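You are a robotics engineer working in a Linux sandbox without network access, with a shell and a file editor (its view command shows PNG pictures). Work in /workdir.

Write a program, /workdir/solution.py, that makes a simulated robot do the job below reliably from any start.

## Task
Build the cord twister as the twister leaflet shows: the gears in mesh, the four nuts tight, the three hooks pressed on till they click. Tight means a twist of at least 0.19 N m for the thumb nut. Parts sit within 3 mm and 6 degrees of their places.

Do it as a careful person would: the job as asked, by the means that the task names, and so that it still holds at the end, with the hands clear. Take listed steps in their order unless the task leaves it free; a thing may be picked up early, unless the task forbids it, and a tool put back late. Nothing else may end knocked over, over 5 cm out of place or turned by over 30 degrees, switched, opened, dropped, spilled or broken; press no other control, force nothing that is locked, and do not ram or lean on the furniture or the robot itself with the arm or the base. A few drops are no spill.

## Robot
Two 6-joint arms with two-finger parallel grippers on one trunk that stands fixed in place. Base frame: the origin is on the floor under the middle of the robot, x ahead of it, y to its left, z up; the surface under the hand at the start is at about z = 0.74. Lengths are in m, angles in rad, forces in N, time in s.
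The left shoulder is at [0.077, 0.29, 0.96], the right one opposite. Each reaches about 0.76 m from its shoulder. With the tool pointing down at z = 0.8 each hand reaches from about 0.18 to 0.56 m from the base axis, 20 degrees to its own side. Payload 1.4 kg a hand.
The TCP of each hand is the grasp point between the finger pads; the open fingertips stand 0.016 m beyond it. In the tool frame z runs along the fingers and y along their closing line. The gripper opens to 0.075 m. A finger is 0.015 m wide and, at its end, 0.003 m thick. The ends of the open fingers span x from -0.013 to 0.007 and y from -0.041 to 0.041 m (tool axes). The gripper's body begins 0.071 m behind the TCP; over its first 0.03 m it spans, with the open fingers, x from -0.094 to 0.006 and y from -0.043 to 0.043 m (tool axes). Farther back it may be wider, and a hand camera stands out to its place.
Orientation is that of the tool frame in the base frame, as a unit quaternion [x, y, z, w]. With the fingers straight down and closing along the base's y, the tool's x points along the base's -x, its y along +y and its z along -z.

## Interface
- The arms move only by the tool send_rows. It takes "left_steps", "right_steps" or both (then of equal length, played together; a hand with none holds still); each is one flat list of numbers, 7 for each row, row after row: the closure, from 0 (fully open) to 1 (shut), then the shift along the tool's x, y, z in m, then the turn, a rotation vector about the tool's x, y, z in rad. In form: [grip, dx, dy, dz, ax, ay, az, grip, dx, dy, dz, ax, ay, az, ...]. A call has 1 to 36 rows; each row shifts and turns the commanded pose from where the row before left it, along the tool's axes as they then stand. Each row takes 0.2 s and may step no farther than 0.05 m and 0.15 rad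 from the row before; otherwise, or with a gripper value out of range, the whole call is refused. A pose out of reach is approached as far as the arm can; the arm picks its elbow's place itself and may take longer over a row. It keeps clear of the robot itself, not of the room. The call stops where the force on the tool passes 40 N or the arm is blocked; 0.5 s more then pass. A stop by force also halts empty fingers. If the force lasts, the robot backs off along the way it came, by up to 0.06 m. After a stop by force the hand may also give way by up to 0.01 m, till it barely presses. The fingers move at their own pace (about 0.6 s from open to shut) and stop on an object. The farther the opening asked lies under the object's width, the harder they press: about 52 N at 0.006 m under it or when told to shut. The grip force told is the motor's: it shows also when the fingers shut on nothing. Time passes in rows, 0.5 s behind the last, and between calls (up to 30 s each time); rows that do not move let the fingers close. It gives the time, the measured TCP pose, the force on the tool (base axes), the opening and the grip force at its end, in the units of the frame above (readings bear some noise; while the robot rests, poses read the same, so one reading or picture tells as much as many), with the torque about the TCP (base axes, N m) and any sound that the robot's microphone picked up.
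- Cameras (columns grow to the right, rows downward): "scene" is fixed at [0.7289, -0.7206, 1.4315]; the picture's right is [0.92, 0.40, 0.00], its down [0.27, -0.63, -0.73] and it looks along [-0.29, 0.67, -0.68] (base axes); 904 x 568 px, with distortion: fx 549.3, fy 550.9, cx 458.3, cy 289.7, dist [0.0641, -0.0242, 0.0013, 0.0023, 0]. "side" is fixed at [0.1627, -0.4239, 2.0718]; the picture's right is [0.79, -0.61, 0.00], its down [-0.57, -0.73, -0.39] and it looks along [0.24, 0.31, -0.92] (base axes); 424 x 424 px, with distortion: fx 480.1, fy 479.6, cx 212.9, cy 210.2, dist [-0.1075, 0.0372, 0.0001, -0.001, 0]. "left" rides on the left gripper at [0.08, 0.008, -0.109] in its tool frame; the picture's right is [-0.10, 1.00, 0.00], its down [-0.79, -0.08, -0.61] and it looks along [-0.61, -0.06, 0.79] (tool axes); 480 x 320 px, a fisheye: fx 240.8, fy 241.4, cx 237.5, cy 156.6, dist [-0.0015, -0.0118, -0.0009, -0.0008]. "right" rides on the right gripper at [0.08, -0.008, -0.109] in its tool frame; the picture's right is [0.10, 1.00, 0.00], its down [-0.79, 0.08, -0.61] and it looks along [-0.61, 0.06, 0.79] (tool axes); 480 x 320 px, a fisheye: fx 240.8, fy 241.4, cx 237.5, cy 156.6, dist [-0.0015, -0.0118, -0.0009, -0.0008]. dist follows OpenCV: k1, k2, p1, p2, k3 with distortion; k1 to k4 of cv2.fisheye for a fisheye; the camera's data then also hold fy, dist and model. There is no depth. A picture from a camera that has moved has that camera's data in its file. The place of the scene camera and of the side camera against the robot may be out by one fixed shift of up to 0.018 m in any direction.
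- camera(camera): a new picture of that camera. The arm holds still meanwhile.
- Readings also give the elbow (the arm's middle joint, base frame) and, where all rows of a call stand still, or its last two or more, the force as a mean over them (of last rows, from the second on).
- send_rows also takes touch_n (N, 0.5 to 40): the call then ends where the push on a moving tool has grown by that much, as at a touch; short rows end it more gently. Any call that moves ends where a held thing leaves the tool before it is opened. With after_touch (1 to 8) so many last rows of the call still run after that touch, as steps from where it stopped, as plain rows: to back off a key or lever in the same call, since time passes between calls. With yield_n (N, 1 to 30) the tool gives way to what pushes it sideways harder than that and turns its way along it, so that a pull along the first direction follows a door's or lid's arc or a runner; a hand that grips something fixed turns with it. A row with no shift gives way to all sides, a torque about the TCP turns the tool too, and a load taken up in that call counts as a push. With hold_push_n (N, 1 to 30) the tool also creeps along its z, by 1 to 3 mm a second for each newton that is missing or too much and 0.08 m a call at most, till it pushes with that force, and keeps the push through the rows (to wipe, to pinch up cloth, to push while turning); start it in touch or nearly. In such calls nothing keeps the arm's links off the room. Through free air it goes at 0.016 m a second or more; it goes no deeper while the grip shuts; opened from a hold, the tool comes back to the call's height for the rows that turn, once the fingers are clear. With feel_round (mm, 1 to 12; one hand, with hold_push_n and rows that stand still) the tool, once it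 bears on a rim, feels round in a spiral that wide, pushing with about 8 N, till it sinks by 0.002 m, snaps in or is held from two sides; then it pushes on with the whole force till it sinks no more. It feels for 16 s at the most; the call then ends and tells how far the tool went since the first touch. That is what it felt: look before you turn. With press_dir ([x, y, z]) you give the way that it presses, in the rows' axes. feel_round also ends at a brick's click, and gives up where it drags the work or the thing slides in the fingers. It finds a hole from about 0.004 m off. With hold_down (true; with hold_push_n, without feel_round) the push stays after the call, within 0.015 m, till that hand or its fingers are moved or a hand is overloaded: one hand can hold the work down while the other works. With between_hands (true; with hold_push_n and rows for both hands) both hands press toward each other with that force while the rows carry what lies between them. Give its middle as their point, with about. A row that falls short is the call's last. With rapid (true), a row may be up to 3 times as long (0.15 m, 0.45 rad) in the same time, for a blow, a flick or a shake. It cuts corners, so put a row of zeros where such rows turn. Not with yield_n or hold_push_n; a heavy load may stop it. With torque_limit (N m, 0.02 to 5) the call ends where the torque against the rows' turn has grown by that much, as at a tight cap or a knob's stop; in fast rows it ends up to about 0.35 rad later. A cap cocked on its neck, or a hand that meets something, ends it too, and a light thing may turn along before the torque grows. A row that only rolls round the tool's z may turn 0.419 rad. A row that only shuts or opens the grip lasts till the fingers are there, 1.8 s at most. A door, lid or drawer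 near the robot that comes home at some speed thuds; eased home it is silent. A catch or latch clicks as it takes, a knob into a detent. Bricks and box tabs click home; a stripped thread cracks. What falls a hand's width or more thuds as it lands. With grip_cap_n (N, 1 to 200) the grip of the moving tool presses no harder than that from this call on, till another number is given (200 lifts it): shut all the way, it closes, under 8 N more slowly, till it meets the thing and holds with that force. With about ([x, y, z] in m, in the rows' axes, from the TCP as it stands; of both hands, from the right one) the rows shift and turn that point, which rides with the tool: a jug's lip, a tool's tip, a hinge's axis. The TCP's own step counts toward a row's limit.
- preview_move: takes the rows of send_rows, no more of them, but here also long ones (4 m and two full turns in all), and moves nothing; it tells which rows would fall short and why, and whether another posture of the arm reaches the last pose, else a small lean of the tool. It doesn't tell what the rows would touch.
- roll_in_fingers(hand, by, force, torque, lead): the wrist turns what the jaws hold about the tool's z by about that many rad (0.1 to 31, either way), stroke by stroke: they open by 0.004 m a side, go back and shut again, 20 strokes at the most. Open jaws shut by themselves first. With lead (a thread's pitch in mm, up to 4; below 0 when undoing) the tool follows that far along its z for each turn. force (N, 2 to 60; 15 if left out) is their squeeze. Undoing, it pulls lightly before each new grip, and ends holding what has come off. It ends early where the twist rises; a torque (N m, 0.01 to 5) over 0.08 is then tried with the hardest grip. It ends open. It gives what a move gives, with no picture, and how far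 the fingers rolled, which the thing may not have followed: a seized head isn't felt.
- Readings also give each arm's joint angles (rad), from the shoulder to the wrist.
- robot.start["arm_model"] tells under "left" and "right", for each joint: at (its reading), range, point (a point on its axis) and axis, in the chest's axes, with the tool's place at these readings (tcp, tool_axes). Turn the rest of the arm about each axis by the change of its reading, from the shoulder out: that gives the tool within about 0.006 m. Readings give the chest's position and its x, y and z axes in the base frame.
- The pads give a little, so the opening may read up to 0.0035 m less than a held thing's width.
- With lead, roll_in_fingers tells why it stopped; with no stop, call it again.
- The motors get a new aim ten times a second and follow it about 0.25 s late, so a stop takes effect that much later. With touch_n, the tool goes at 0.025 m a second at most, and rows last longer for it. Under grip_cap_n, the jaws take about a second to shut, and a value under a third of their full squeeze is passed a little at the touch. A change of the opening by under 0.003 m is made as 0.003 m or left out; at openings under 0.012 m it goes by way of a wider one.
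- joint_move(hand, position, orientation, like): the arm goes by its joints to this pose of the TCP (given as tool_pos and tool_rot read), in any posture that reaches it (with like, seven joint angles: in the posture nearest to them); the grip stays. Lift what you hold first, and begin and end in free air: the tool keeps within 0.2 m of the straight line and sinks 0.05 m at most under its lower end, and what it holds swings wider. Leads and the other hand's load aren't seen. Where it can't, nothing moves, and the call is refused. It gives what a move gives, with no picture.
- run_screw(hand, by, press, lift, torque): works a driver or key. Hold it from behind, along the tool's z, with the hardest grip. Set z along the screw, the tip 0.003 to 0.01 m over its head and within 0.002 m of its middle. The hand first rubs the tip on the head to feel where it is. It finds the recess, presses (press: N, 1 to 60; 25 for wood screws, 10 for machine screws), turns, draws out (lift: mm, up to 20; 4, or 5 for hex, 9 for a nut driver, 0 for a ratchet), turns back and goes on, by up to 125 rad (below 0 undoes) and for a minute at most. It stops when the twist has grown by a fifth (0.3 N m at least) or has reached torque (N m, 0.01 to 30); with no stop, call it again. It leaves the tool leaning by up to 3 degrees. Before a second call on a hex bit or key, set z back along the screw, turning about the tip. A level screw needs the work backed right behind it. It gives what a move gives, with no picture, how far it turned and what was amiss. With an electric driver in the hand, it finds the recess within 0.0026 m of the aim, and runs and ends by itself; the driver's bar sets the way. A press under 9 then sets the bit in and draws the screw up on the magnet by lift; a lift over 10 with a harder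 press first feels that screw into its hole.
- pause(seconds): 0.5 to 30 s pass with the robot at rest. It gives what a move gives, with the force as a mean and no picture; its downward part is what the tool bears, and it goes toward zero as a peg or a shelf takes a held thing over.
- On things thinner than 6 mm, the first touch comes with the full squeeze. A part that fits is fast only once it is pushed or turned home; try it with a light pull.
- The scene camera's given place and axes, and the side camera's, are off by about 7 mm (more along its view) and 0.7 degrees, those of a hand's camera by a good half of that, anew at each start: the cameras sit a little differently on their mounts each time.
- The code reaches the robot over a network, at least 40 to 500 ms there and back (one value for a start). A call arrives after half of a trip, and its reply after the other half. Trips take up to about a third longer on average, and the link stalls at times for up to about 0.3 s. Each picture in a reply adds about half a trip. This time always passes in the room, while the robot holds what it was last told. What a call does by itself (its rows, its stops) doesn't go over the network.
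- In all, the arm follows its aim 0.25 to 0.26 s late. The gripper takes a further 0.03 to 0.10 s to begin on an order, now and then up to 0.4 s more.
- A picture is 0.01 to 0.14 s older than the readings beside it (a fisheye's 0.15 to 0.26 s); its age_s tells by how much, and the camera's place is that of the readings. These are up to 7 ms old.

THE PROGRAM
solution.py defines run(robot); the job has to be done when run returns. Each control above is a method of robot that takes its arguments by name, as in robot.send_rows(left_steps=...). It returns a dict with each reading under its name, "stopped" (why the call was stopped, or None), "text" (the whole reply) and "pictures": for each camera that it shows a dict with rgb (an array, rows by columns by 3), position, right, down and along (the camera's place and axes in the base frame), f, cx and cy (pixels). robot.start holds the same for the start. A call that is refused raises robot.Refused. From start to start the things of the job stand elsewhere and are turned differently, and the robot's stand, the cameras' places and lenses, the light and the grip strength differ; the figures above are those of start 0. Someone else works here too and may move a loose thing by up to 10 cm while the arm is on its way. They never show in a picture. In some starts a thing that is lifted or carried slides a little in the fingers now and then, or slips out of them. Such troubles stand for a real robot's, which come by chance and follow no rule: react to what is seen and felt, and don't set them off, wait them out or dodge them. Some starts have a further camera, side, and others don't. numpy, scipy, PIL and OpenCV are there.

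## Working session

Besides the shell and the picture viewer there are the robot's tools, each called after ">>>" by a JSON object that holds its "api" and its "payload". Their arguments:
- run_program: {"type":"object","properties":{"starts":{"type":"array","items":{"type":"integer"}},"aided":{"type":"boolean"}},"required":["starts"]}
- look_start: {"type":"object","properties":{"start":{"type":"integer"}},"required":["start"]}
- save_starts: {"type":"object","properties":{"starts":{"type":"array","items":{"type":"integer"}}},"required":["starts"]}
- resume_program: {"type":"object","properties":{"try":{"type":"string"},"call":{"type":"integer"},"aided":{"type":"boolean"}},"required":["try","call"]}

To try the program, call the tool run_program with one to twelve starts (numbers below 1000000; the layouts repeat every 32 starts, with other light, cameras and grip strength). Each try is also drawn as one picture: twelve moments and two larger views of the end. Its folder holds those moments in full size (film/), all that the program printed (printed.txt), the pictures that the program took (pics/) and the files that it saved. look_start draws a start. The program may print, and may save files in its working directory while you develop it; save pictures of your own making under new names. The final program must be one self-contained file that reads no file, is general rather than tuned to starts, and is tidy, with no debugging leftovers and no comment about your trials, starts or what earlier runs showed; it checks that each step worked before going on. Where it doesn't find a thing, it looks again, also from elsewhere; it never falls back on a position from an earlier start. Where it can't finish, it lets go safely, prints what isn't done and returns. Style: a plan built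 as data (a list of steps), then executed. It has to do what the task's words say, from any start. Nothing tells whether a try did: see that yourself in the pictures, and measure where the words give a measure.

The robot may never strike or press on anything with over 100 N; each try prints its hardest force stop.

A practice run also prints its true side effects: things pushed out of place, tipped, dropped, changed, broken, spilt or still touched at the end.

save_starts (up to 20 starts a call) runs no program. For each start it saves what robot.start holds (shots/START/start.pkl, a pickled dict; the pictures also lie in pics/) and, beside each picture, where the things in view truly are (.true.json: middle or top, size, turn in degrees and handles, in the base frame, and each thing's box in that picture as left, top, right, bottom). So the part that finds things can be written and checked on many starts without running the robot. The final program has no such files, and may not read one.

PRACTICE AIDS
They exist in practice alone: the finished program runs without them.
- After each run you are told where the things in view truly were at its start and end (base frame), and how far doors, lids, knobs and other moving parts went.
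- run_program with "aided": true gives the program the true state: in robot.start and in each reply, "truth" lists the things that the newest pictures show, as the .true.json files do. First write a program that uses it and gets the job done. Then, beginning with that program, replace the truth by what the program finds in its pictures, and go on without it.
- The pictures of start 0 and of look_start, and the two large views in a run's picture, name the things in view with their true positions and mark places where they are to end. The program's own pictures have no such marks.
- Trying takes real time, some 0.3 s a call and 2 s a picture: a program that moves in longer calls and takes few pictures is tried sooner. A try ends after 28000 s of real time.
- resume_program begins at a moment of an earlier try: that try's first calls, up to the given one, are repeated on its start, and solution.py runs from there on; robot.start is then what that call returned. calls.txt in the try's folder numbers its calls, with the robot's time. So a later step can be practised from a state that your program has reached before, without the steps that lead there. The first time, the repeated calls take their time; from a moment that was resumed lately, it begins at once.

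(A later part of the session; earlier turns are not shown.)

```bash
cd /workdir && cat src/f_hand.py src/h_calibrate.py
```

```text
# ---------------------------------------------------------------- hand

FINGER_BACK = np.array([(-7.2, 0, 16), (-17.7, 0, 5), (-27.2, 0, -10), (-36.6, 0, -25), (-46.9, 0, -40)])
FINGER_OUTSIDE = np.array([(6.3, 2.3, 16), (6.8, 4.2, 3), (6.7, 6.6, -10), (8.4, 9.4, -22), (8.6, 14.7, -35),
                           (9.0, 20.3, -50)])
# Cross sections of a finger: z, then from and to in x, then its thickness.
FINGER_CUTS = np.array([(16, -7, 6.5, 3), (3, -17, 7, 4.8), (-10, -27, 7, 7.2), (-22, -35, 8, 10), (-40, -49, 9, 18),
                        (-55, -72, 9, 25), (-71, -94, 9, 27)])
OPENING = 75 * MM
# Under load the links bend on by this share of what the joints give, which the readings do not show.
FLEX = 0.1
# The springs of the joints, in N m per rad.
SPRINGS = np.array([200, 550, 200, 12, 12, 12.0])
IDLE_HAND = Shape(hulls=[box((-110, -50, -290), (20, 50, 16)), box((0, -25, -130), (100, 25, -90))])


def hand_shape(width):
    """Fingers and palm, as they block the hand camera's view."""
    hulls = [box((-94, -46, -105), (9, 46, -66))]
    for side, (a, b) in itertools.product((1, -1), ((0, 2), (2, 3), (3, 6))):
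        hulls.append([(x, side * (width / MM / 2 + y), z) for z, back, front, thick in FINGER_CUTS[[a, b]]
                      for x in (back, front) for y in (0.6, thick)])
    return Shape(hulls=hulls)


@functools.lru_cache(maxsize=64)
def hand_balls(width):
    """Balls (x, y, z, radius) that fill the fingers, the palm and the wrist."""
    balls = []
    for z in (14.5, 11, 7, 3, -2, -7, -13, -20, -28, -38, -49, -61):
        back, front, thick = (np.interp(-z, -FINGER_CUTS[:, 0], FINGER_CUTS[:, k]) for k in (1, 2, 3))
        radius = thick / 2
        count = int(np.ceil((front - back - thick) / max(3.5, 1.3 * radius))) + 1
        balls += [(x, side * (width / MM / 2 + radius), z, radius)
                  for x in np.linspace(back + radius, front - radius, count) for side in (1, -1)]
    balls += [(x, y, -78, 17) for x in np.linspace(-80, -16, 4) for y in np.linspace(-34, 34, 5)]
    balls += [(-4, y, z, 10) for y in np.linspace(-36, 36, 9) for z in (-69, -86)]
    balls += [(-44, 0, z, 36) for z in (-120, -150, -180)] + [(-44, 0, -225, 48), (-95, 0, -168, 40)]
    return np.array(balls) * MM


def camera_balls(camera):
    """Balls that fill the hand camera and its rod."""
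    lens = camera[:3, 3] / MM
    housing = lens - 4 * camera[:3, 2]
    balls = [(*(housing + camera[:3, :3] @ corner), 8) for corner in box((-6, -6, -6), (6, 6, 6))]
    balls += [(*(lens + share * (np.array([-44, 0, -112]) - lens)), 6) for share in np.linspace(0.12, 0.75, 9)]
    return np.array(balls) * MM


class Hand:
    """Moves one arm. Its public poses are true ones; the motors' readings differ by the joint offsets."""

    def __init__(self, robot, side):
        start = robot.start
        self.robot, self.side = robot, side
        self.arm = Arm(start["arm_model"][side], np.array(start["chest position"]))
        self.told_mount = inverse(self.arm.start) @ Shot(start["pictures"][side]).told
        self.mount, self.offsets, self.stand = self.told_mount, np.zeros(6), np.zeros(3)
        self.command = self.arm.start
        self.gap, self.load, self.part, self.exit = OPENING, None, None, None
        self.tried, self.clicked, self.raking = [], False, False
        self.note(start)

    def note(self, reply):
        self.reply = reply
        self.reading = pose(Rotation.from_quat(reply[self.side + "_tool_rot"]).as_matrix(),
                            reply[self.side + "_tool_pos"])
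        self.width = reply[self.side + "_grip_width"]
        self.clicked |= "snap" in reply["text"]
        self.force, self.torque = (np.array(reply[self.side + name]) for name in ("_contact_force", "_ft_torque"))

    def true(self, reading):
        return self.frame_at(self.arm.joints(reading))

    def joints(self, frame):
        return self.arm.joints(shifted(frame, -self.stand)) - self.offsets

    def frame_at(self, joints):
        return shifted(self.arm.forward(joints + self.offsets), self.stand)

    def margin(self, frame):
        return self.arm.margin(self.joints(frame))

    def balls(self, width, load=None):
        """Balls that fill the hand and the load, a body in the tool's axes."""
        balls = np.vstack([hand_balls(width), camera_balls(self.mount)])
        if load is None:
            return balls
        skin = apply(load.frame, np.vstack([load.shape.bulk.skin, load.shape.marks[::8, :3]]))
        return np.vstack([balls, np.c_[skin, np.zeros(len(skin))]])

    def staleness(self, frames):
        """A cost for poses like those at which something has gone wrong before."""
        cost = np.zeros(len(frames))
        for old in self.tried:
            apart = np.linalg.norm(frames[:, :3, 3] - old[:3, 3], axis=1) / (30 * MM)
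            askew = np.linalg.norm(frames[:, :3, :3] - old[:3, :3], axis=(1, 2)) / 0.7
            cost += 3 * np.clip(1 - np.maximum(apart, askew) ** 2, 0, 1)
        return cost

    def bodies(self):
        """Bodies around the hand and its forearm as they stand."""
        wrist, elbow = apply(self.aim, -self.arm.reach), np.array(self.reply[self.side + "_elbow"])
        limb = Shape(hulls=[np.vstack([box(end / MM - 50, end / MM + 50) for end in (wrist, elbow)])])
        return [Body(IDLE_HAND, self.aim), Body(limb, pose())]

    def held(self, frame=None):
        """The load as a body in the room, if there is one, with the hand where it is or at the frame."""
        return [Body(self.load.shape, (self.frame if frame is None else frame) @ self.load.frame)] if self.load else []

    def within_reach(self, frame):
        return self.frame_at(np.clip(self.joints(frame), self.arm.low, self.arm.high))

    @property
    def frame(self):
        joints = self.arm.joints(self.reading)
        return self.frame_at(joints + FLEX * (joints - self.arm.joints(self.command)))

    @property
    def aim(self):
        return self.true(self.command)

    @property
    def busy(self):
        """Whether the hand is bringing a part to its place, and so has the right of way."""
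        return self.part is not None and not self.raking

    def rows(self, frames, gaps, stride, twist):
        """Rows that take the command through the frames, none longer than stride or twist. The robot reads 4 decimals."""
        rows, command = [], self.command
        joints = np.clip(self.joints(np.array(frames)), self.arm.low, self.arm.high)
        for target, gap in zip(self.arm.forward(joints), gaps):
            step = difference(target, command)
            count = int(np.ceil(max(np.linalg.norm(step[:3]) / stride, np.linalg.norm(step[3:]) / twist, 1e-9)))
            for left in range(count, 0, -1):
                shift, spin = np.round(difference(target, command).reshape(2, 3) @ command[:3, :3] / left, 4).tolist()
                command = command @ pose(turn(spin), shift)
                rows.append(([float(np.clip(1 - gap / OPENING, 0, 1)), *shift, *spin], command))
        return rows

    def play(self, frames, gaps=None, rest=0, stride=0.045, twist=0.14, **options):
        """Commands the frames in turn and rests for some rows. Gives why it stopped early, if it did."""
        frames = list(frames) + [frames[-1]] * rest
        gaps = list(np.broadcast_to(self.gap if gaps is None else gaps, len(frames) - rest))
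        rows = self.rows(frames, gaps + gaps[-1:] * rest, stride, twist)
        for first in range(0, len(rows), 36):
            chunk = rows[first:first + 36]
            reply = self.robot.send_rows(**{self.side + "_steps": [x for row, _ in chunk for x in row]}, **options)
            self.note(reply)
            self.command, self.gap = chunk[-1][1], (1 - chunk[-1][0][0]) * OPENING
            if reply["stopped"] or "out of reach" in reply["text"]:
                self.command = self.reading
                return reply["stopped"] or "out of reach"
        return None

    def go(self, frames, rest=0, **options):
        """Moves through free air."""
        stopped = self.play(frames, rest=rest, **options)
        if stopped:
            raise Trouble(f"the {self.side} hand was stopped: {stopped}")

    def settle(self, target, within=0.5 * MM, tries=4):
        """Corrects for the joints' friction till the hand is at the target."""
        for _ in range(tries):
            miss = difference(target, self.frame)
            if np.linalg.norm(miss[:3]) < within and np.linalg.norm(miss[3:]) < 12 * within:
                break
            self.go([nudged(self.aim, 0.75 * miss)], rest=2)

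    def anchor(self):
        """Makes the command known, by a move of the joints to the nearest pose with some reach to spare."""
        goal = self.arm.forward(np.clip(self.arm.joints(self.reading), self.arm.low + 0.05, self.arm.high - 0.05))
        like = np.maximum(self.reply[self.side + "_joint angles"], [-9, -9, -9, self.arm.low[2] + 0.1, -9, -9, -9])
        self.note(self.robot.joint_move(hand=self.side, position=goal[:3, 3].tolist(), like=like.tolist(),
                                        orientation=Rotation.from_matrix(goal[:3, :3]).as_quat().tolist()))
        self.command = goal

    def lower(self, bottom, step=2.5 * MM, line=None):
        """Lowers the hand down to the height bottom, and tells whether it was held up before.

        While the hand is above the pose line, its load is steered to pass where that pose has it.
        """
        free = None
        while self.frame[2, 3] > bottom:
            before, aim = self.frame[2, 3], shifted(self.aim, -step * UP)
            if free is not None and line is not None and before > line[2, 3]:
                load = self.load.frame
                gains = [0.7, 0.7, 0, 0, 0, 0.6 * (self.load.shape.radius > 60 * MM)]
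                aim = nudged(aim @ load, gains * difference(line @ load, self.frame @ load)) @ inverse(load)
            self.go([aim], rest=2, stride=5 * MM)
            state = np.array([self.frame[2, 3] - self.aim[2, 3], self.force[2]])
            free = state if free is None else free
            lag, push = state - free
            if lag > 5 * MM or push > 4 or (lag > 2 * MM and push > 1.5 and before - self.frame[2, 3] < 0.4 * step):
                return True
        return False

    def press(self, pushes, floor):
        """Presses the load down with these forces in turn, keeping it upright, till it clicks or gets to the floor."""
        start = self.frame
        origin = (start @ self.load.frame)[:3, 3]
        for push in pushes:
            mouth, joints = (self.frame @ self.load.frame)[:3, 3], self.joints(self.frame)
            if self.clicked or self.frame[2, 3] < floor or np.linalg.norm((mouth - origin)[:2]) > 6 * MM:
                break
            _, slope = jacobian(lambda step: (self.frame_at(joints + step) @ self.load.frame)[:3, 3], np.zeros(6))
            give, aside = slope.T / SPRINGS[:, None], 0.6 * self.force * [1, 1, 0]
            aside = aside / max(1, np.linalg.norm(slope @ give @ aside) / (2 * MM))
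            aim = self.frame_at(self.joints(self.aim) + give @ (aside - 0.8 * (push - self.force[2]) * UP))
            aim = shifted(aim, 0.4 * (origin - mouth) * [1, 1, 0])
            aim = swung(aim, mouth, 0.7 * difference(start, self.frame)[3:])
            if self.play([aim], rest=2, stride=0.01, twist=0.04):
                break
        self.ease()

    def ease(self):
        """Stops pressing."""
        self.go([self.frame], rest=2, stride=0.01, twist=0.04)

    def withdraw(self):
        """Goes straight back to where the hand last was in free air."""
        if self.exit is not None:
            self.go([self.exit], rest=3, stride=8 * MM, twist=0.05)
            self.exit = None

    def set_gap(self, gap, **options):
        self.go([self.aim], gaps=gap, **options)

    def look(self):
        shot = Shot(self.robot.camera(camera=self.side)["pictures"][self.side])
        shot.hand, shot.width, shot.reading = self, self.width, shot.told @ inverse(self.told_mount)
        self.place_shot(shot)
        return shot

    def place_shot(self, shot):
        shot.tool = self.true(shot.reading)
        shot.frame = shot.tool @ self.mount
        shot.blockers = [Body(hand_shape(shot.width), shot.tool)]


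def find_mount(hand, shots):
    """The camera's true place on the hand, and its doubt, from the outline of the dark fingers."""
    def outline(shot, mount):
        shot.frame = mount
        marks, inward = [], []
        for side in (1, -1):
            for line, way in ((FINGER_BACK, side), (FINGER_OUTSIDE, -side)):
                if line is FINGER_OUTSIDE or shot.width > 30 * MM:
                    marks.append(path_marks((line + (0, shot.width / MM / 2 + 0.6, 0)) * (1, side, 1), 2.5))
                    inward += [way] * len(marks[-1])
        points, directions = np.vstack(marks)[:, :3] * MM, np.vstack(marks)[:, 3:]
        pixels = shot.pixels(points)
        along = unit(shot.pixels(points + 1e-4 * directions) - pixels)
        normals = np.c_[-along[:, 1], along[:, 0]]
        return points, pixels, normals * (np.sign(normals[:, 0]) * inward)[:, None]

    def darkening(shot, pixels, normals, half):
        return (shot.sample(pixels - half * normals) - shot.sample(pixels + half * normals)).mean(-1)

    shifts = np.stack(grid(np.arange(-24, 25.0), np.arange(-24, 25.0)), -1)
    score = 0
    for shot in shots:
        _, pixels, normals = outline(shot, hand.told_mount)
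        score = score + darkening(shot, pixels + shifts[:, None], normals, 3).clip(-30, 30).mean(1)
    sideways = -shifts[score.argmax()] / shots[0].focal * np.linalg.norm(hand.told_mount[:3, 3])
    mount = shifted(hand.told_mount, hand.told_mount[:3, :2] @ sideways)
    known = np.linalg.inv(spread(4 * MM, 0.35 * DEG))
    for sigma in (5, 4, 3, 2, 1.5, 1, 1):
        normal, pull = known, known @ difference(mount, hand.told_mount)
        for shot in shots:
            points, pixels, normals = outline(shot, mount)
            steps = np.arange(-2 * sigma, 2 * sigma + 0.01, 0.1)
            contrast = darkening(shot, pixels + steps[:, None, None] * normals, normals, 0.8)
            best = (contrast * np.exp(-0.1 * (steps / sigma) ** 2)[:, None]).argmax(0)
            targets = pixels + steps[best, None] * normals

            def misses(step):
                shot.frame = nudged(mount, step)
                return ((shot.pixels(points) - targets) * normals).sum(1)

            miss, slope = jacobian(misses, np.zeros(6))
            weights = np.clip(contrast.max(0) / 12 - 0.2, 0, 1) / (1 + (miss / (0.6 * sigma)) ** 2) / len(shots)
            normal, pull = normal + slope.T @ (weights[:, None] * slope), pull + slope.T @ (weights * miss)
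        mount = nudged(mount, -np.linalg.solve(normal, pull))
    return mount, np.linalg.inv(normal)


# ---------------------------------------------------------------- calibration

def find_base(shot):
    """The base as this shot alone places it, found by its brown bushes on green; None if it is not seen."""
    red, green, blue = np.moveaxis(shot.image, -1, 0)
    brown = ((red - green) / (red + green + blue + 20) > 0.05) & (red > 1.3 * blue)
    plate = (green > 1.08 * red) & (green > 0.92 * blue)
    count, labels, stats, centres = cv2.connectedComponentsWithStats(brown.astype(np.uint8))
    spots = []
    for k in range(1, count):
        if 12 < stats[k, 4] < 1500:
            inner, outer = (cv2.dilate(np.uint8(labels == k), np.ones((n, n), np.uint8)) for n in (5, 9))
            if plate[outer > inner].mean() > 0.4:
                spots.append(centres[k])
    if len(spots) < 4:
        return None
    spots = shot.on_level(spots, PLATE_LEVEL + 8 * MM)
    found = []
    for centre in spots:
        arms = spots[np.argsort(np.linalg.norm(spots - centre, axis=1))[1:4]] - centre
        star = np.mean(np.exp(3j * heading(arms)))
        if abs(star) > 0.8 and np.all(abs(np.linalg.norm(arms, axis=1) - SHAFT_CIRCLE * MM) < 10 * MM):
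            for yaw in np.angle(star) / 3 + np.radians([0, 120, 240]):
                guess = pose(about("z", yaw), [*centre[:2], PLATE_LEVEL])
                rough = Body(BASE, guess, spread(10 * MM, 3 * DEG))
                body = fit(rough, [shot], sigmas=(5, 4, 3, 2, 1.5, 1, 1))
                found.append((shot.match(body)[0], body))
    score, body = max(found, key=lambda entry: entry[0], default=(0, None))
    return body if score > 0.3 else None


def calibrate(hands, views, base):
    """Finds the joint offsets, the camera mounts and the base's pose that agree with all views of the base.

    views holds, for each hand, pairs of a shot and the base's pose and doubt as that shot placed it.
    """
    mounts = [find_mount(hand, [shot for shot, _ in seen]) for hand, seen in zip(hands, views)]
    records = []
    for hand, seen in zip(hands, views):
        for shot, body in seen:
            hand.place_shot(shot)
            doubt = body.doubt + spread(0.5 * MM, 0.12 * DEG)
            records.append((hand, hand.arm.joints(shot.reading), inverse(shot.frame) @ body.frame,
                            np.linalg.cholesky(np.linalg.inv(doubt)).T))

    def adopt(x):
        for hand, (mount, _), own in zip(hands, mounts, x[4:].reshape(2, 15)):
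            hand.offsets, hand.stand, hand.mount = own[:6], own[6:9], nudged(mount, own[9:])
        return nudged(base.frame, [*x[:3], 0, 0, x[3]])

    def view_misses(x):
        frame = adopt(x)
        return np.array([weight @ difference(hand.frame_at(joints) @ hand.mount @ seen, frame)
                         for hand, joints, seen, weight in records])

    arm_doubt = np.diag(np.r_[np.radians([0.6, 0.8, 0.8, 2.5, 2.5, 2.5]), 8 * MM, 2 * MM, 1 * MM] ** 2)
    known = np.linalg.inv(block_diag(np.diag(np.r_[0.1, 0.1, 0.3 * MM, 1] ** 2),
                                     arm_doubt, mounts[0][1], arm_doubt, mounts[1][1]))
    x = np.zeros(len(known))
    for scale in (100, 30, 10, 5, 4, 4):
        misses, slopes = jacobian(view_misses, x)
        weights = 1 / (1 + (misses ** 2).sum(1) / scale ** 2)
        x = x - np.linalg.solve(known + np.einsum("v,vij,vik->jk", weights, slopes, slopes),
                                known @ x + np.einsum("v,vij,vi->j", weights, slopes, misses))
    return Body(BASE, adopt(x), spread(0.7 * MM, 0.15 * DEG)), np.linalg.norm(view_misses(x), axis=1)


def consensus(bases):
    """The upright pose that most sightings of the base agree on."""
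    frames = np.array([body.frame for body in bases])
    yaws = heading(frames[:, :3, 0])
    yaw = yaws[abs(wrap(yaws[:, None] - yaws)).sum(1).argmin()]
    alike = abs(wrap(yaws - yaw)) < 10 * DEG
    place = [*np.median(frames[alike, :2, 3], 0), PLATE_LEVEL]
    return Body(BASE, pose(about("z", yaw + np.median(wrap(yaws[alike] - yaw))), place))
```

```bash
cd /workdir && cat src/k_cell.py src/g_space.py src/m_handle.py
```

```text
# ---------------------------------------------------------------- the work cell

class Cell:
    """The two hands and what is known about the bench. level is the height that the hands travel and look above."""

    def __init__(self, robot):
        self.robot = robot
        self.hands = [Hand(robot, "left"), Hand(robot, "right")]
        self.fixtures = [Body(STAND, pose()), Body(TABLE, pose(place=(0.4, 0, PLATE_LEVEL)))]
        self.base, self.parts, self.survey = None, [], []
        self.level = HIGH_LEVEL

    def partner(self, hand):
        return self.hands[hand is self.hands[0]]

    def obstacles(self, hand, skip=()):
        """What the hand has to keep clear of once its partner is out of the way."""
        other = self.partner(hand)
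        idle = other.bodies() + other.held() if other.busy else [Body(IDLE_HAND, self.rest_pose(other))]
        return [b for b in self.fixtures + self.parts if not any(b is s for s in skip)] + idle

    def others(self, *skip):
        """The bodies on the bench that may hide something."""
        return [b for b in self.fixtures[3:] + self.parts if not any(b is s for s in skip)]

    def rest_pose(self, hand):
        return pose(tool_axes(0.5 * np.sign(hand.arm.root[1]), 0), hand.arm.root * [0, 1.42, 0] + [0.28, 0, 0.98])

    def travel(self, hand, goal, rest=2):
        """Takes the hand through free air to the goal, with its partner out of the way unless that is busy."""
        other = self.partner(hand)
        if not other.busy and np.linalg.norm(difference(other.aim, self.rest_pose(other))[:3]) > 0.02:
            if self.way(other, self.rest_pose(other)) is None:
                self.park(hand)
            self.park(other)
        self.move(hand, goal, rest)

    def park(self, hand):
        self.move(hand, self.rest_pose(hand), 1)

    def way(self, hand, goal):
        """Waypoints from where the hand is to the goal, after a step aside if need be; None if there are none."""
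        bodies = self.fixtures + self.parts + self.partner(hand).bodies() + self.partner(hand).held()
        balls = hand.balls(max(hand.gap, hand.width), hand.load)
        for aside in (0 * UP, -hand.aim[:3, 2], *unit(ring_marks(0, 0, 0.3, 1)[::2, :3])):
            steps = shifted(hand.aim, np.outer(np.arange(0, 70, 10), aside) * MM)
            gaps = clearance(balls, steps, bodies)
            if not aside.any() or hand.margin(steps).min() > 0 and gaps.min() > min(gaps[0], 4 * MM) - MM:
                path = route(hand, steps[-1], hand.within_reach(goal), bodies, self.level)
                if path is not None:
                    return [*steps[1:]] * bool(aside.any()) + [*path]
        return None

    def move(self, hand, goal, rest):
        for patience in (1, 2, 5):
            path = self.way(hand, goal)
            if path is None:
                raise Trouble(f"the {hand.side} hand finds no free way")
            stopped = hand.play(path, rest=rest)
            if not stopped and lengths(np.array([hand.frame, hand.aim]), 5 * MM, 1.1 * DEG)[0] < patience:
                return
            if stopped not in (None, "out of reach"):
                break
            hand.anchor()
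        raise Trouble(f"the {hand.side} hand did not get to its place: {stopped or 'it lags behind'}")

    def look_from(self, hand, frame):
        self.travel(hand, frame, rest=3)
        return hand.look()

    def overview(self, stations):
        """Pictures of the bench from camera stations (x, y on the hand's own side, tilt)."""
        shots = []
        for hand in self.hands:
            for x, y, tilt in stations:
                eye = np.array([x, y * np.sign(hand.arm.root[1]), 1.06])
                axes = tool_axes(0.3 * heading(eye - hand.arm.root), tilt * DEG)
                nearer = np.outer(np.arange(0, 0.5, 0.05), (hand.arm.root - eye) * [1, 1, 0])
                frames = pose(axes, eye + nearer - axes @ hand.mount[:3, 3])
                shots.append(self.look_from(hand, frames[np.argmax(hand.margin(frames) > 0.1)]))
        self.survey += shots
        return shots

    def set_base(self, base):
        self.base = base
        self.fixtures[1:] = [Body(shape, base.frame) for shape in (TABLE, MAT, STOPS, RACK, RAILS)]
        self.fixtures += [base, Body(LEAFLET, base.frame @ pose(place=LEAFLET_PLACE - [30 * MM, 0, 0]))]

    def find_station(self):
        """Finds the base and calibrates both arms on it."""
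        for hand in self.hands:
            hand.anchor()
        for stations in OVERVIEWS:
            found = [body for body in map(find_base, self.overview(stations)) if body]
            if found:
                break
        else:
            raise Trouble("the base is nowhere to be seen")
        self.set_base(consensus(found))
        views = [self.base_views(hand) for hand in self.hands[::-1]][::-1]
        base, misses = calibrate(self.hands, views, consensus([body for seen in views for _, body in seen]))
        if np.median(misses) > 8:
            raise Trouble("the views of the base do not agree")
        self.set_base(base)
        for shot in self.survey:
            shot.hand.place_shot(shot)
        self.fixtures[-1] = find_leaflet(base, self.survey)

    def base_views(self, hand, count=8):
        """Sightings of the base from postures that differ as much as they can."""
        frames, sights, distances = viewpoints(hand, self.base.frame[:3, 3], np.arange(0.21, 0.46, 0.04))
        balls = hand.balls(OPENING)
        cost = np.where(lowest_point(balls, frames) > HIGH_LEVEL + 0.015, view_costs(sights, distances, 60 * DEG), np.inf)
        frames = frames[np.argsort(cost)[:max(60, np.sum(cost < cost.min() + 1.6))]]
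        frames = frames[clearance(balls, frames, self.obstacles(hand)) > 35 * MM]
        joints, chosen = hand.joints(frames), [0]
        while len(chosen) < min(2 * count, len(frames)):
            apart = np.linalg.norm((joints[:, None] - joints[chosen]) * [2, 1, 1, 1, 1, 0.5], axis=2)
            chosen.append(int(apart.min(1).argmax()))
        seen = []
        for k in sorted(chosen[:count], key=lambda k: joints[k, 5]) + chosen[count:]:
            if len(seen) < count:
                self.survey.append(self.look_from(hand, frames[k]))
                body = find_base(self.survey[-1])
                seen += [(self.survey[-1], body)] if body else []
        if len(seen) < 4:
            raise Trouble(f"the {hand.side} camera does not make out the base")
        return seen

    def look_at(self, target, distance, elevation=55, unlike=(), skip=()):
        """A picture of the target, from another side than the shots unlike."""
        hand, frame = self.viewpoint(target, distance, elevation, [shot.eye for shot in unlike], 40, skip)
        shot = self.look_from(hand, frame)
        shot.blockers += hand.held()
        return shot

    def viewpoint(self, target, distance, elevation, eyes, apart, skip=()):
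        """A hand that is not busy and its pose for a clear view of the target, at about the distance and elevation.

        The line of sight is to be apart by so many degrees from those of the eyes. The bodies skip may hide the target.
        """
        options = []
        probes = target + box(*np.array([(-10, -10, -2), (10, 10, 6)]) * MM)
        screens = [b for b in self.others(*skip) if b.distance(target[None], 0.1)[0] < 0.1]
        screens += [Body(hand_shape(hand.width), hand.frame) for hand in self.hands if hand.busy]
        for hand in [hand for hand in self.hands if not hand.busy]:
            frames, sights, distances = viewpoints(hand, target, distance + np.arange(0, 0.3, 0.03), sides=(-20, 0, 20))
            balls, bodies = hand.balls(OPENING, hand.load), self.obstacles(hand)
            room = (30 if self.partner(hand).busy else 18) * MM
            cost = view_costs(sights, distances, elevation * DEG)
            cost += 0.15 * abs(hand.joints(frames) - hand.joints(hand.aim)).sum(1)
            for eye in eyes:
                cost += 0.075 * np.maximum(apart - np.arccos(np.clip(sights @ unit(target - eye), -1, 1)) / DEG, 0)
            order = np.argsort(np.where(lowest_point(balls, frames) > self.level, cost, np.inf))[:900]
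            free = (k for piece in np.array_split(order, 15) if len(piece)
                    for k in piece[clearance(balls, frames[piece], bodies) > room])
            for k in itertools.islice(free, 60):
                eye = target - distances[k] * sights[k]
                hidden = np.any([b.hides(eye, probes) for b in screens + hand.held(frames[k])], 0)
                options.append((cost[k] + 6 * np.mean(hidden), hand, frames[k]))
                if not np.any(hidden):
                    break
        if not options:
            raise Trouble("no camera can be brought to look there")
        return min(options, key=lambda option: option[0])[1:]


LOW_LEVEL, HIGH_LEVEL = 0.806, 0.85
OVERVIEWS = [[(0.22, 0.38, -12), (0.40, 0.40, 12), (0.40, 0.12, 12), (0.22, 0.12, -12)],
             [(0.25, 0.25, -10), (0.33, 0.50, 0), (0.46, 0.27, 22), (0.33, 0.02, 5)]]

# ---------------------------------------------------------------- free space

def between(start, goal, count):
    return nudged(start, np.linspace(0, 1, count + 1)[:, None] * difference(goal, start))


def lengths(path, place, spin):
    """The lengths of a path's pieces, in units of place metres or spin radians, whichever is more."""
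    steps = difference(path[1:], path[:-1])
    return np.maximum(np.linalg.norm(steps[:, :3], axis=1) / place, np.linalg.norm(steps[:, 3:], axis=1) / spin)


def clearance(balls, frames, bodies):
    """For each frame, the least gap between the balls that ride on it and the bodies."""
    points = apply(frames, balls[:, :3])
    low, high = points.min((0, 1)), points.max((0, 1))
    least = np.full(len(frames), 0.05)
    for body in bodies:
        if np.linalg.norm(body.middle - np.clip(body.middle, low, high)) < body.shape.radius + 0.1:
            near = body.distance(frames[:, :3, 3], 0.35) < 0.35
            gaps = body.distance(points[near], 0.1) - balls[:, 3]
            least[near] = np.minimum(least[near], gaps.min(1, initial=1))
    return least


def route(hand, start, goal, bodies, least_level, room=20 * MM):
    """Waypoints from start to goal that keep the hand and its load off the bodies; None if there are none."""
    balls = hand.balls(max(hand.gap, hand.width), hand.load)

    def allowed(frames):
        return np.clip(hand.joints(frames), hand.arm.low, hand.arm.high)

    def raised(frames, level):
        lift = np.maximum(level - lowest_point(balls, frames), 0)
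        return hand.frame_at(allowed(shifted(frames, np.outer(lift, UP))))

    short = np.linalg.norm(goal[:2, 3] - start[:2, 3]) < 40 * MM
    options = []
    for level in [0] * int(short) + list(np.arange(least_level, 0.97, 0.025)):
        first, last = allowed(raised(np.array([start, goal]), level))
        middle = raised(hand.frame_at(np.linspace(first, last, 3 + int(abs(last - first).max() / 0.025))), level)
        rise, sink = (between(a, b, 1 + int(lengths(np.array([a, b]), 8 * MM, 0.04)[0]))
                      for a, b in ((start, middle[0]), (middle[-1], goal)))
        path = np.concatenate([rise[:-1], middle, sink[1:]])
        gaps = clearance(balls, path, bodies)
        way = np.r_[0, np.cumsum(lengths(path, 1, 10))]
        lack = np.minimum(room, np.minimum(gaps[0] + 0.1 * way, gaps[-1] + 0.1 * (way[-1] - way))) - gaps
        if lack.max() < 2 * MM:
            return paced(path, gaps)
        if gaps[len(rise) - 1:].min() > min(gaps[-1], 4 * MM) - 2 * MM:
            options.append((lack[len(rise) - 1:].max() + 0.02 * level, path, gaps))
    return paced(*min(options, key=lambda option: option[0])[1:]) if options else None


def paced(path, gaps):
    """Waypoints along the path, one for each row: the closer to something, the slower."""
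    beats = np.r_[0, np.cumsum(lengths(path, np.clip(gaps[1:], 0.012, 0.043), 0.135))]
    at = np.interp(np.linspace(0, beats[-1], 2 + int(beats[-1])), beats, np.arange(len(path)))[1:]
    piece = np.minimum(at.astype(int), len(path) - 2)
    return nudged(path[piece], (at - piece)[:, None] * difference(path[piece + 1], path[piece]))


def viewpoints(hand, target, distances, rolls=(-80, -40, 0, 40, 80), sides=(0,)):
    """Reachable tool poses that put the target in the camera's view, with the lines of sight and their lengths."""
    sway, tilt, roll, lean, side, distance = grid(*map(np.radians, (range(-60, 61, 15), range(-20, 61, 10), rolls,
                                                                   (14, 21), sides)), distances)
    axes = tool_axes(heading(target - hand.arm.root) + sway, tilt) @ about("z", roll)
    sights = (axes @ unit(np.c_[-np.tan(lean), np.tan(side), np.ones(len(lean))])[..., None])[..., 0]
    frames = pose(axes, target - distance[:, None] * sights - axes @ hand.mount[:3, 3])
    reached = hand.margin(frames) > 0.08
    return frames[reached], sights[reached], distance[reached]


def view_costs(sights, distances, elevation):
    return distances / 0.07 + abs(np.arcsin(-sights[:, 2]) - elevation) / (14 * DEG)


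def lowest_point(balls, frames):
    return (frames[:, 2, 3:] + frames[:, 2, :3] @ balls[:, :3].T - balls[:, 3]).min(1)


# ---------------------------------------------------------------- picking up and setting down

def carried(tool, old, new, teeth=0):
    """The tool pose that stands to a round part at the frame new as it stood to it at the frame old."""
    rotation = turn(align(old[:3, 2], new[:3, 2]))
    if teeth:
        spin = heading(new[:3, :3].T @ rotation @ old[:3, 0])
        rotation = turn(-wrap(spin, 2 * np.pi / teeth) * new[:3, 2]) @ rotation
    return pose(rotation, new[:3, 3] - rotation @ old[:3, 3]) @ tool


class Handler(Finder):
    """Picks parts up and sets them down, watching them with the hand cameras."""

    def pick(self, part, move):
        hand, kind = move.hand, part.kind

        def grasp(body):
            return carried(move.pick, part.frame, body.frame, kind.teeth * kind.meshes)

        hand.gap = move.width + SPARE_GAP
        self.travel(hand, shifted(move.pick, HOVER * move.pick_way), rest=3)
        seen, score, _ = track(part, hand.look(), self.others(part))
        if score > LEAST_FIT and np.linalg.norm((seen.middle - part.middle)[:2]) > 8 * MM:
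            self.parts[self.parts.index(part)] = self.settled(kind, seen)
            raise Trouble(f"the {kind.name} lies elsewhere than it seemed to")
        part.unsure = True
        if score < LEAST_FIT:
            raise Trouble(f"the {kind.name} is not where it was")
        hand.exit = shifted(grasp(seen), HOVER * move.pick_way)
        for steps in ((33, 26, 19, 14), (9, 4, 0)):
            hand.go([shifted(grasp(seen), s * MM * move.pick_way) for s in steps], rest=3)
            closer, score, share = track(Body(part.shape, seen.frame, seen.doubt + spread(0.6 * MM, 0.2 * DEG)),
                                         hand.look(), self.others(part))
            if score < 0.6 * LEAST_FIT and share > 0.4:
                raise Trouble(f"the {kind.name} is not between the fingers")
            seen = closer if score > LEAST_FIT else seen
        hand.settle(grasp(seen), 1.2 * MM, 2)
        before = inverse(hand.frame) @ seen.frame
        for squeeze in (7 if move.width > THIN else 200, 200):
            hand.set_gap(0, rest=2, grip_cap_n=squeeze)
        if abs(hand.width + 1.5 * MM - move.width) > 3 * MM:
            found = hand.width
            hand.set_gap(max(move.width, found) + SPARE_GAP)
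            raise Trouble(f"the fingers closed to {found / MM:.0f} mm on the {kind.name}")
        self.take(hand, part, before)
        load = hand.balls(hand.width, hand.load)[len(hand.balls(hand.width)):]
        lifts = shifted(hand.aim, np.outer([35, 50, 65], UP) * MM)
        hand.exit = lifts[np.argmax(clearance(load, lifts, self.others()) > 3 * MM)]
        hand.withdraw()
        self.inspect(hand, hand.look())

    def take(self, hand, part, frame):
        """Notes the part as held. The pads centre it and bring its axis into their plane."""
        axis = frame[:3, 2] * [1, 0, 1]
        nearest = frame[:3, 3] - frame[:3, 2] * (frame[:3, 3] @ frame[:3, 2])
        frame = shifted(swung(frame, nearest, align(frame[:3, 2], axis)), [0, -nearest[1], 0])
        doubt = spread(np.array([0.8, 0.3, 0.8]) * MM, np.array([0.5, 1.5, 0.5]) * DEG)
        hand.load = Body(part.shape, frame, doubt + spin_doubt(frame, (3 if part.kind.teeth else 20) * DEG))
        hand.part, hand.grip, hand.clicked = part, hand.width, False
        self.parts.remove(part)

    def inspect(self, hand, shot):
        """Brings the pose of the held part up to date; it may have slid or turned between the pads."""
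        if hand.width < hand.grip - 4 * MM:
            raise Trouble(f"the {hand.part.kind.name} has slipped from the fingers")
        load, view = hand.load, shot.from_tool()
        if hand.part.kind is LID and abs(unit(load.frame[:3, 3] - view.eye) @ load.frame[:3, 2]) < 0.15:
            return
        others = [Body(b.shape, inverse(shot.tool) @ b.frame) for b in self.others()]
        doubt = load.doubt + spread(np.array([0.3, 0.05, 0.3]) * MM, 0.3 * DEG) + spin_doubt(load.frame, 1.5 * DEG)
        rolls = np.radians([0, -2.5, 2.5, -5, 5] if hand.part.kind is LID else [0])
        found = [track(Body(load.shape, load.frame @ pose(about("z", roll)), doubt), view, others) for roll in rolls]
        best, score, _ = max(found, key=lambda entry: view.evidence(entry[0], others))
        if score < 1.3 * GOOD_FIT:
            doubt = doubt + spread(np.array([3, 0.1, 3]) * MM, np.array([1, 5, 1]) * DEG)
            to_beat = 1.2 * view.evidence(best, others) + 3
            for frame in [swung(best.frame, 5 * MM * UP, [0, angle, 0]) for angle in np.radians([0, -10, 10, -22, 22])]:
                body, slid_score, _ = track(Body(load.shape, frame, doubt), view, others)
                evidence = view.evidence(body, others) * (1 - 0.3 * abs(difference(body.frame, load.frame)[4]))
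                if evidence > to_beat:
                    best, score, to_beat = body, slid_score, evidence
        if score > 0.8 * LEAST_FIT:
            hand.load = best
        if hand.part.kind is THUMB_NUT:
            other_way_up = track(Body(NUT, best.frame @ pose(FLIPPED, 2 * THUMB_NUT.core), doubt), view, others)[0]
            if view.evidence(other_way_up, others) > 1.2 * view.evidence(best, others) + 3.5:
                hand.load = other_way_up
                raise Trouble("the nut is the other way up")

    def let_go(self, hand, way):
        """Opens the fingers and leaves the part along the way."""
        part = hand.part
        part.frame, part.unsure = hand.frame @ hand.load.frame, True
        hand.load, hand.part, hand.raking = None, None, False
        self.parts.append(part)
        hand.exit = shifted(hand.aim, HOVER * way)
        hand.set_gap(hand.grip + 1.5 * MM + SPARE_GAP, rest=1)
        hand.withdraw()

    def set_down(self, hand, tool, way):
        """Lowers the part to where the tool pose has it, till the bench bears it."""
        self.travel(hand, shifted(tool, 14 * MM * UP))
        hand.exit = hand.aim
        hand.lower(tool[2, 3] - 14 * MM)
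        hand.ease()
        self.let_go(hand, way)

    def advance(self, part, move):
        """Picks the part up, and sets it down anew unless the move is the last of its chain. Tells whether it is."""
        hand = move.hand
        hand.tried.append(move.pick)
        self.pick(part, move)
        hand.tried[-1] = move.put
        if not move.final:
            self.set_down(hand, carried(move.put, move.put @ hand.load.frame, move.goal), move.put_way)
            hand.tried.pop()
            self.look_anew(part)
        return move.final

    def free_spots(self, *skip):
        """Roomy places on the mat: the handiest one for each hand, and for both."""
        x, y = grid(np.arange(-175, 100, 12), np.arange(-290, 291, 12))
        points = self.on_bench(np.c_[x, y], -30)
        room = np.min([body.distance(points + 12 * MM * UP, 0.12) for body in self.others(*skip)], 0)
        strain = np.array([abs(np.linalg.norm((points - hand.arm.root)[:, :2], axis=1) - 0.4) for hand in self.hands])
        costs = [reach / 0.1 + 4 * (1 - room / 0.12) ** 2 + 9 * (room < 35 * MM) for reach in (*strain, strain.max(0))]
        spots = []
        for cost in costs:
            if all(np.linalg.norm(points[cost.argmin()] - spot) > 30 * MM for spot in spots):
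                spots.append(points[cost.argmin()])
        return spots

    def put_away(self, hand):
        """Sets the held part down on a free spot, in whatever way the hand can. The cover goes back to its rails."""
        kind, spots = hand.part.kind, self.free_spots()
        gentle = [frame for spot in spots for frame in resting_frames(kind, spot)[0]]
        turns = about("z", np.radians(np.arange(0, 360, 20))) @ tool_axes(0, np.radians([[0], [25], [50]]))
        attitudes_in_hand = turns.reshape(-1, 3, 3) @ hand.load.frame[:3, :3]
        anyhow = [laid_on(kind.shape, axes, spot) for spot in spots for axes in attitudes_in_hand]
        if kind is LID:
            gentle, anyhow = [hand.part.frame], spins(self.base.frame @ pose(place=RAILS.middle * [1, 1, 0] + RAILS.high * UP))
        for frames in (gentle, anyhow):
            stances = Stances([hand], kind, np.array(frames), inverse(hand.load.frame)[None], np.array([hand.grip]))
            stances.check(np.arange(len(stances.cost)), self.obstacles)
            if np.isfinite(stances.cost).any():
                best = stances.cost.argmin()
                return self.set_down(hand, stances.tools[best], stances.ways[best])
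        raise Trouble(f"there is no place to set the {kind.name} down")

    def free_hands(self):
        """Brings both hands into free air with nothing in them."""
        for hand in self.hands:
            if hand.part and hand.width < hand.grip - 4 * MM:
                self.let_go(hand, UP)
            if not hand.part and hand.gap < MM:
                hand.set_gap(hand.width + STROKE_GAP, grip_cap_n=200)
            hand.withdraw()
            if hand.part:
                self.inspect(hand, hand.look())
                self.put_away(hand)

    def regain(self):
        """Frees the hands and finds every part that is missing or may have moved."""
        self.free_hands()
        for part in [part for part in self.parts if part.unsure]:
            self.look_anew(part)
        for kind in KINDS:
            self.find_again(kind)
```

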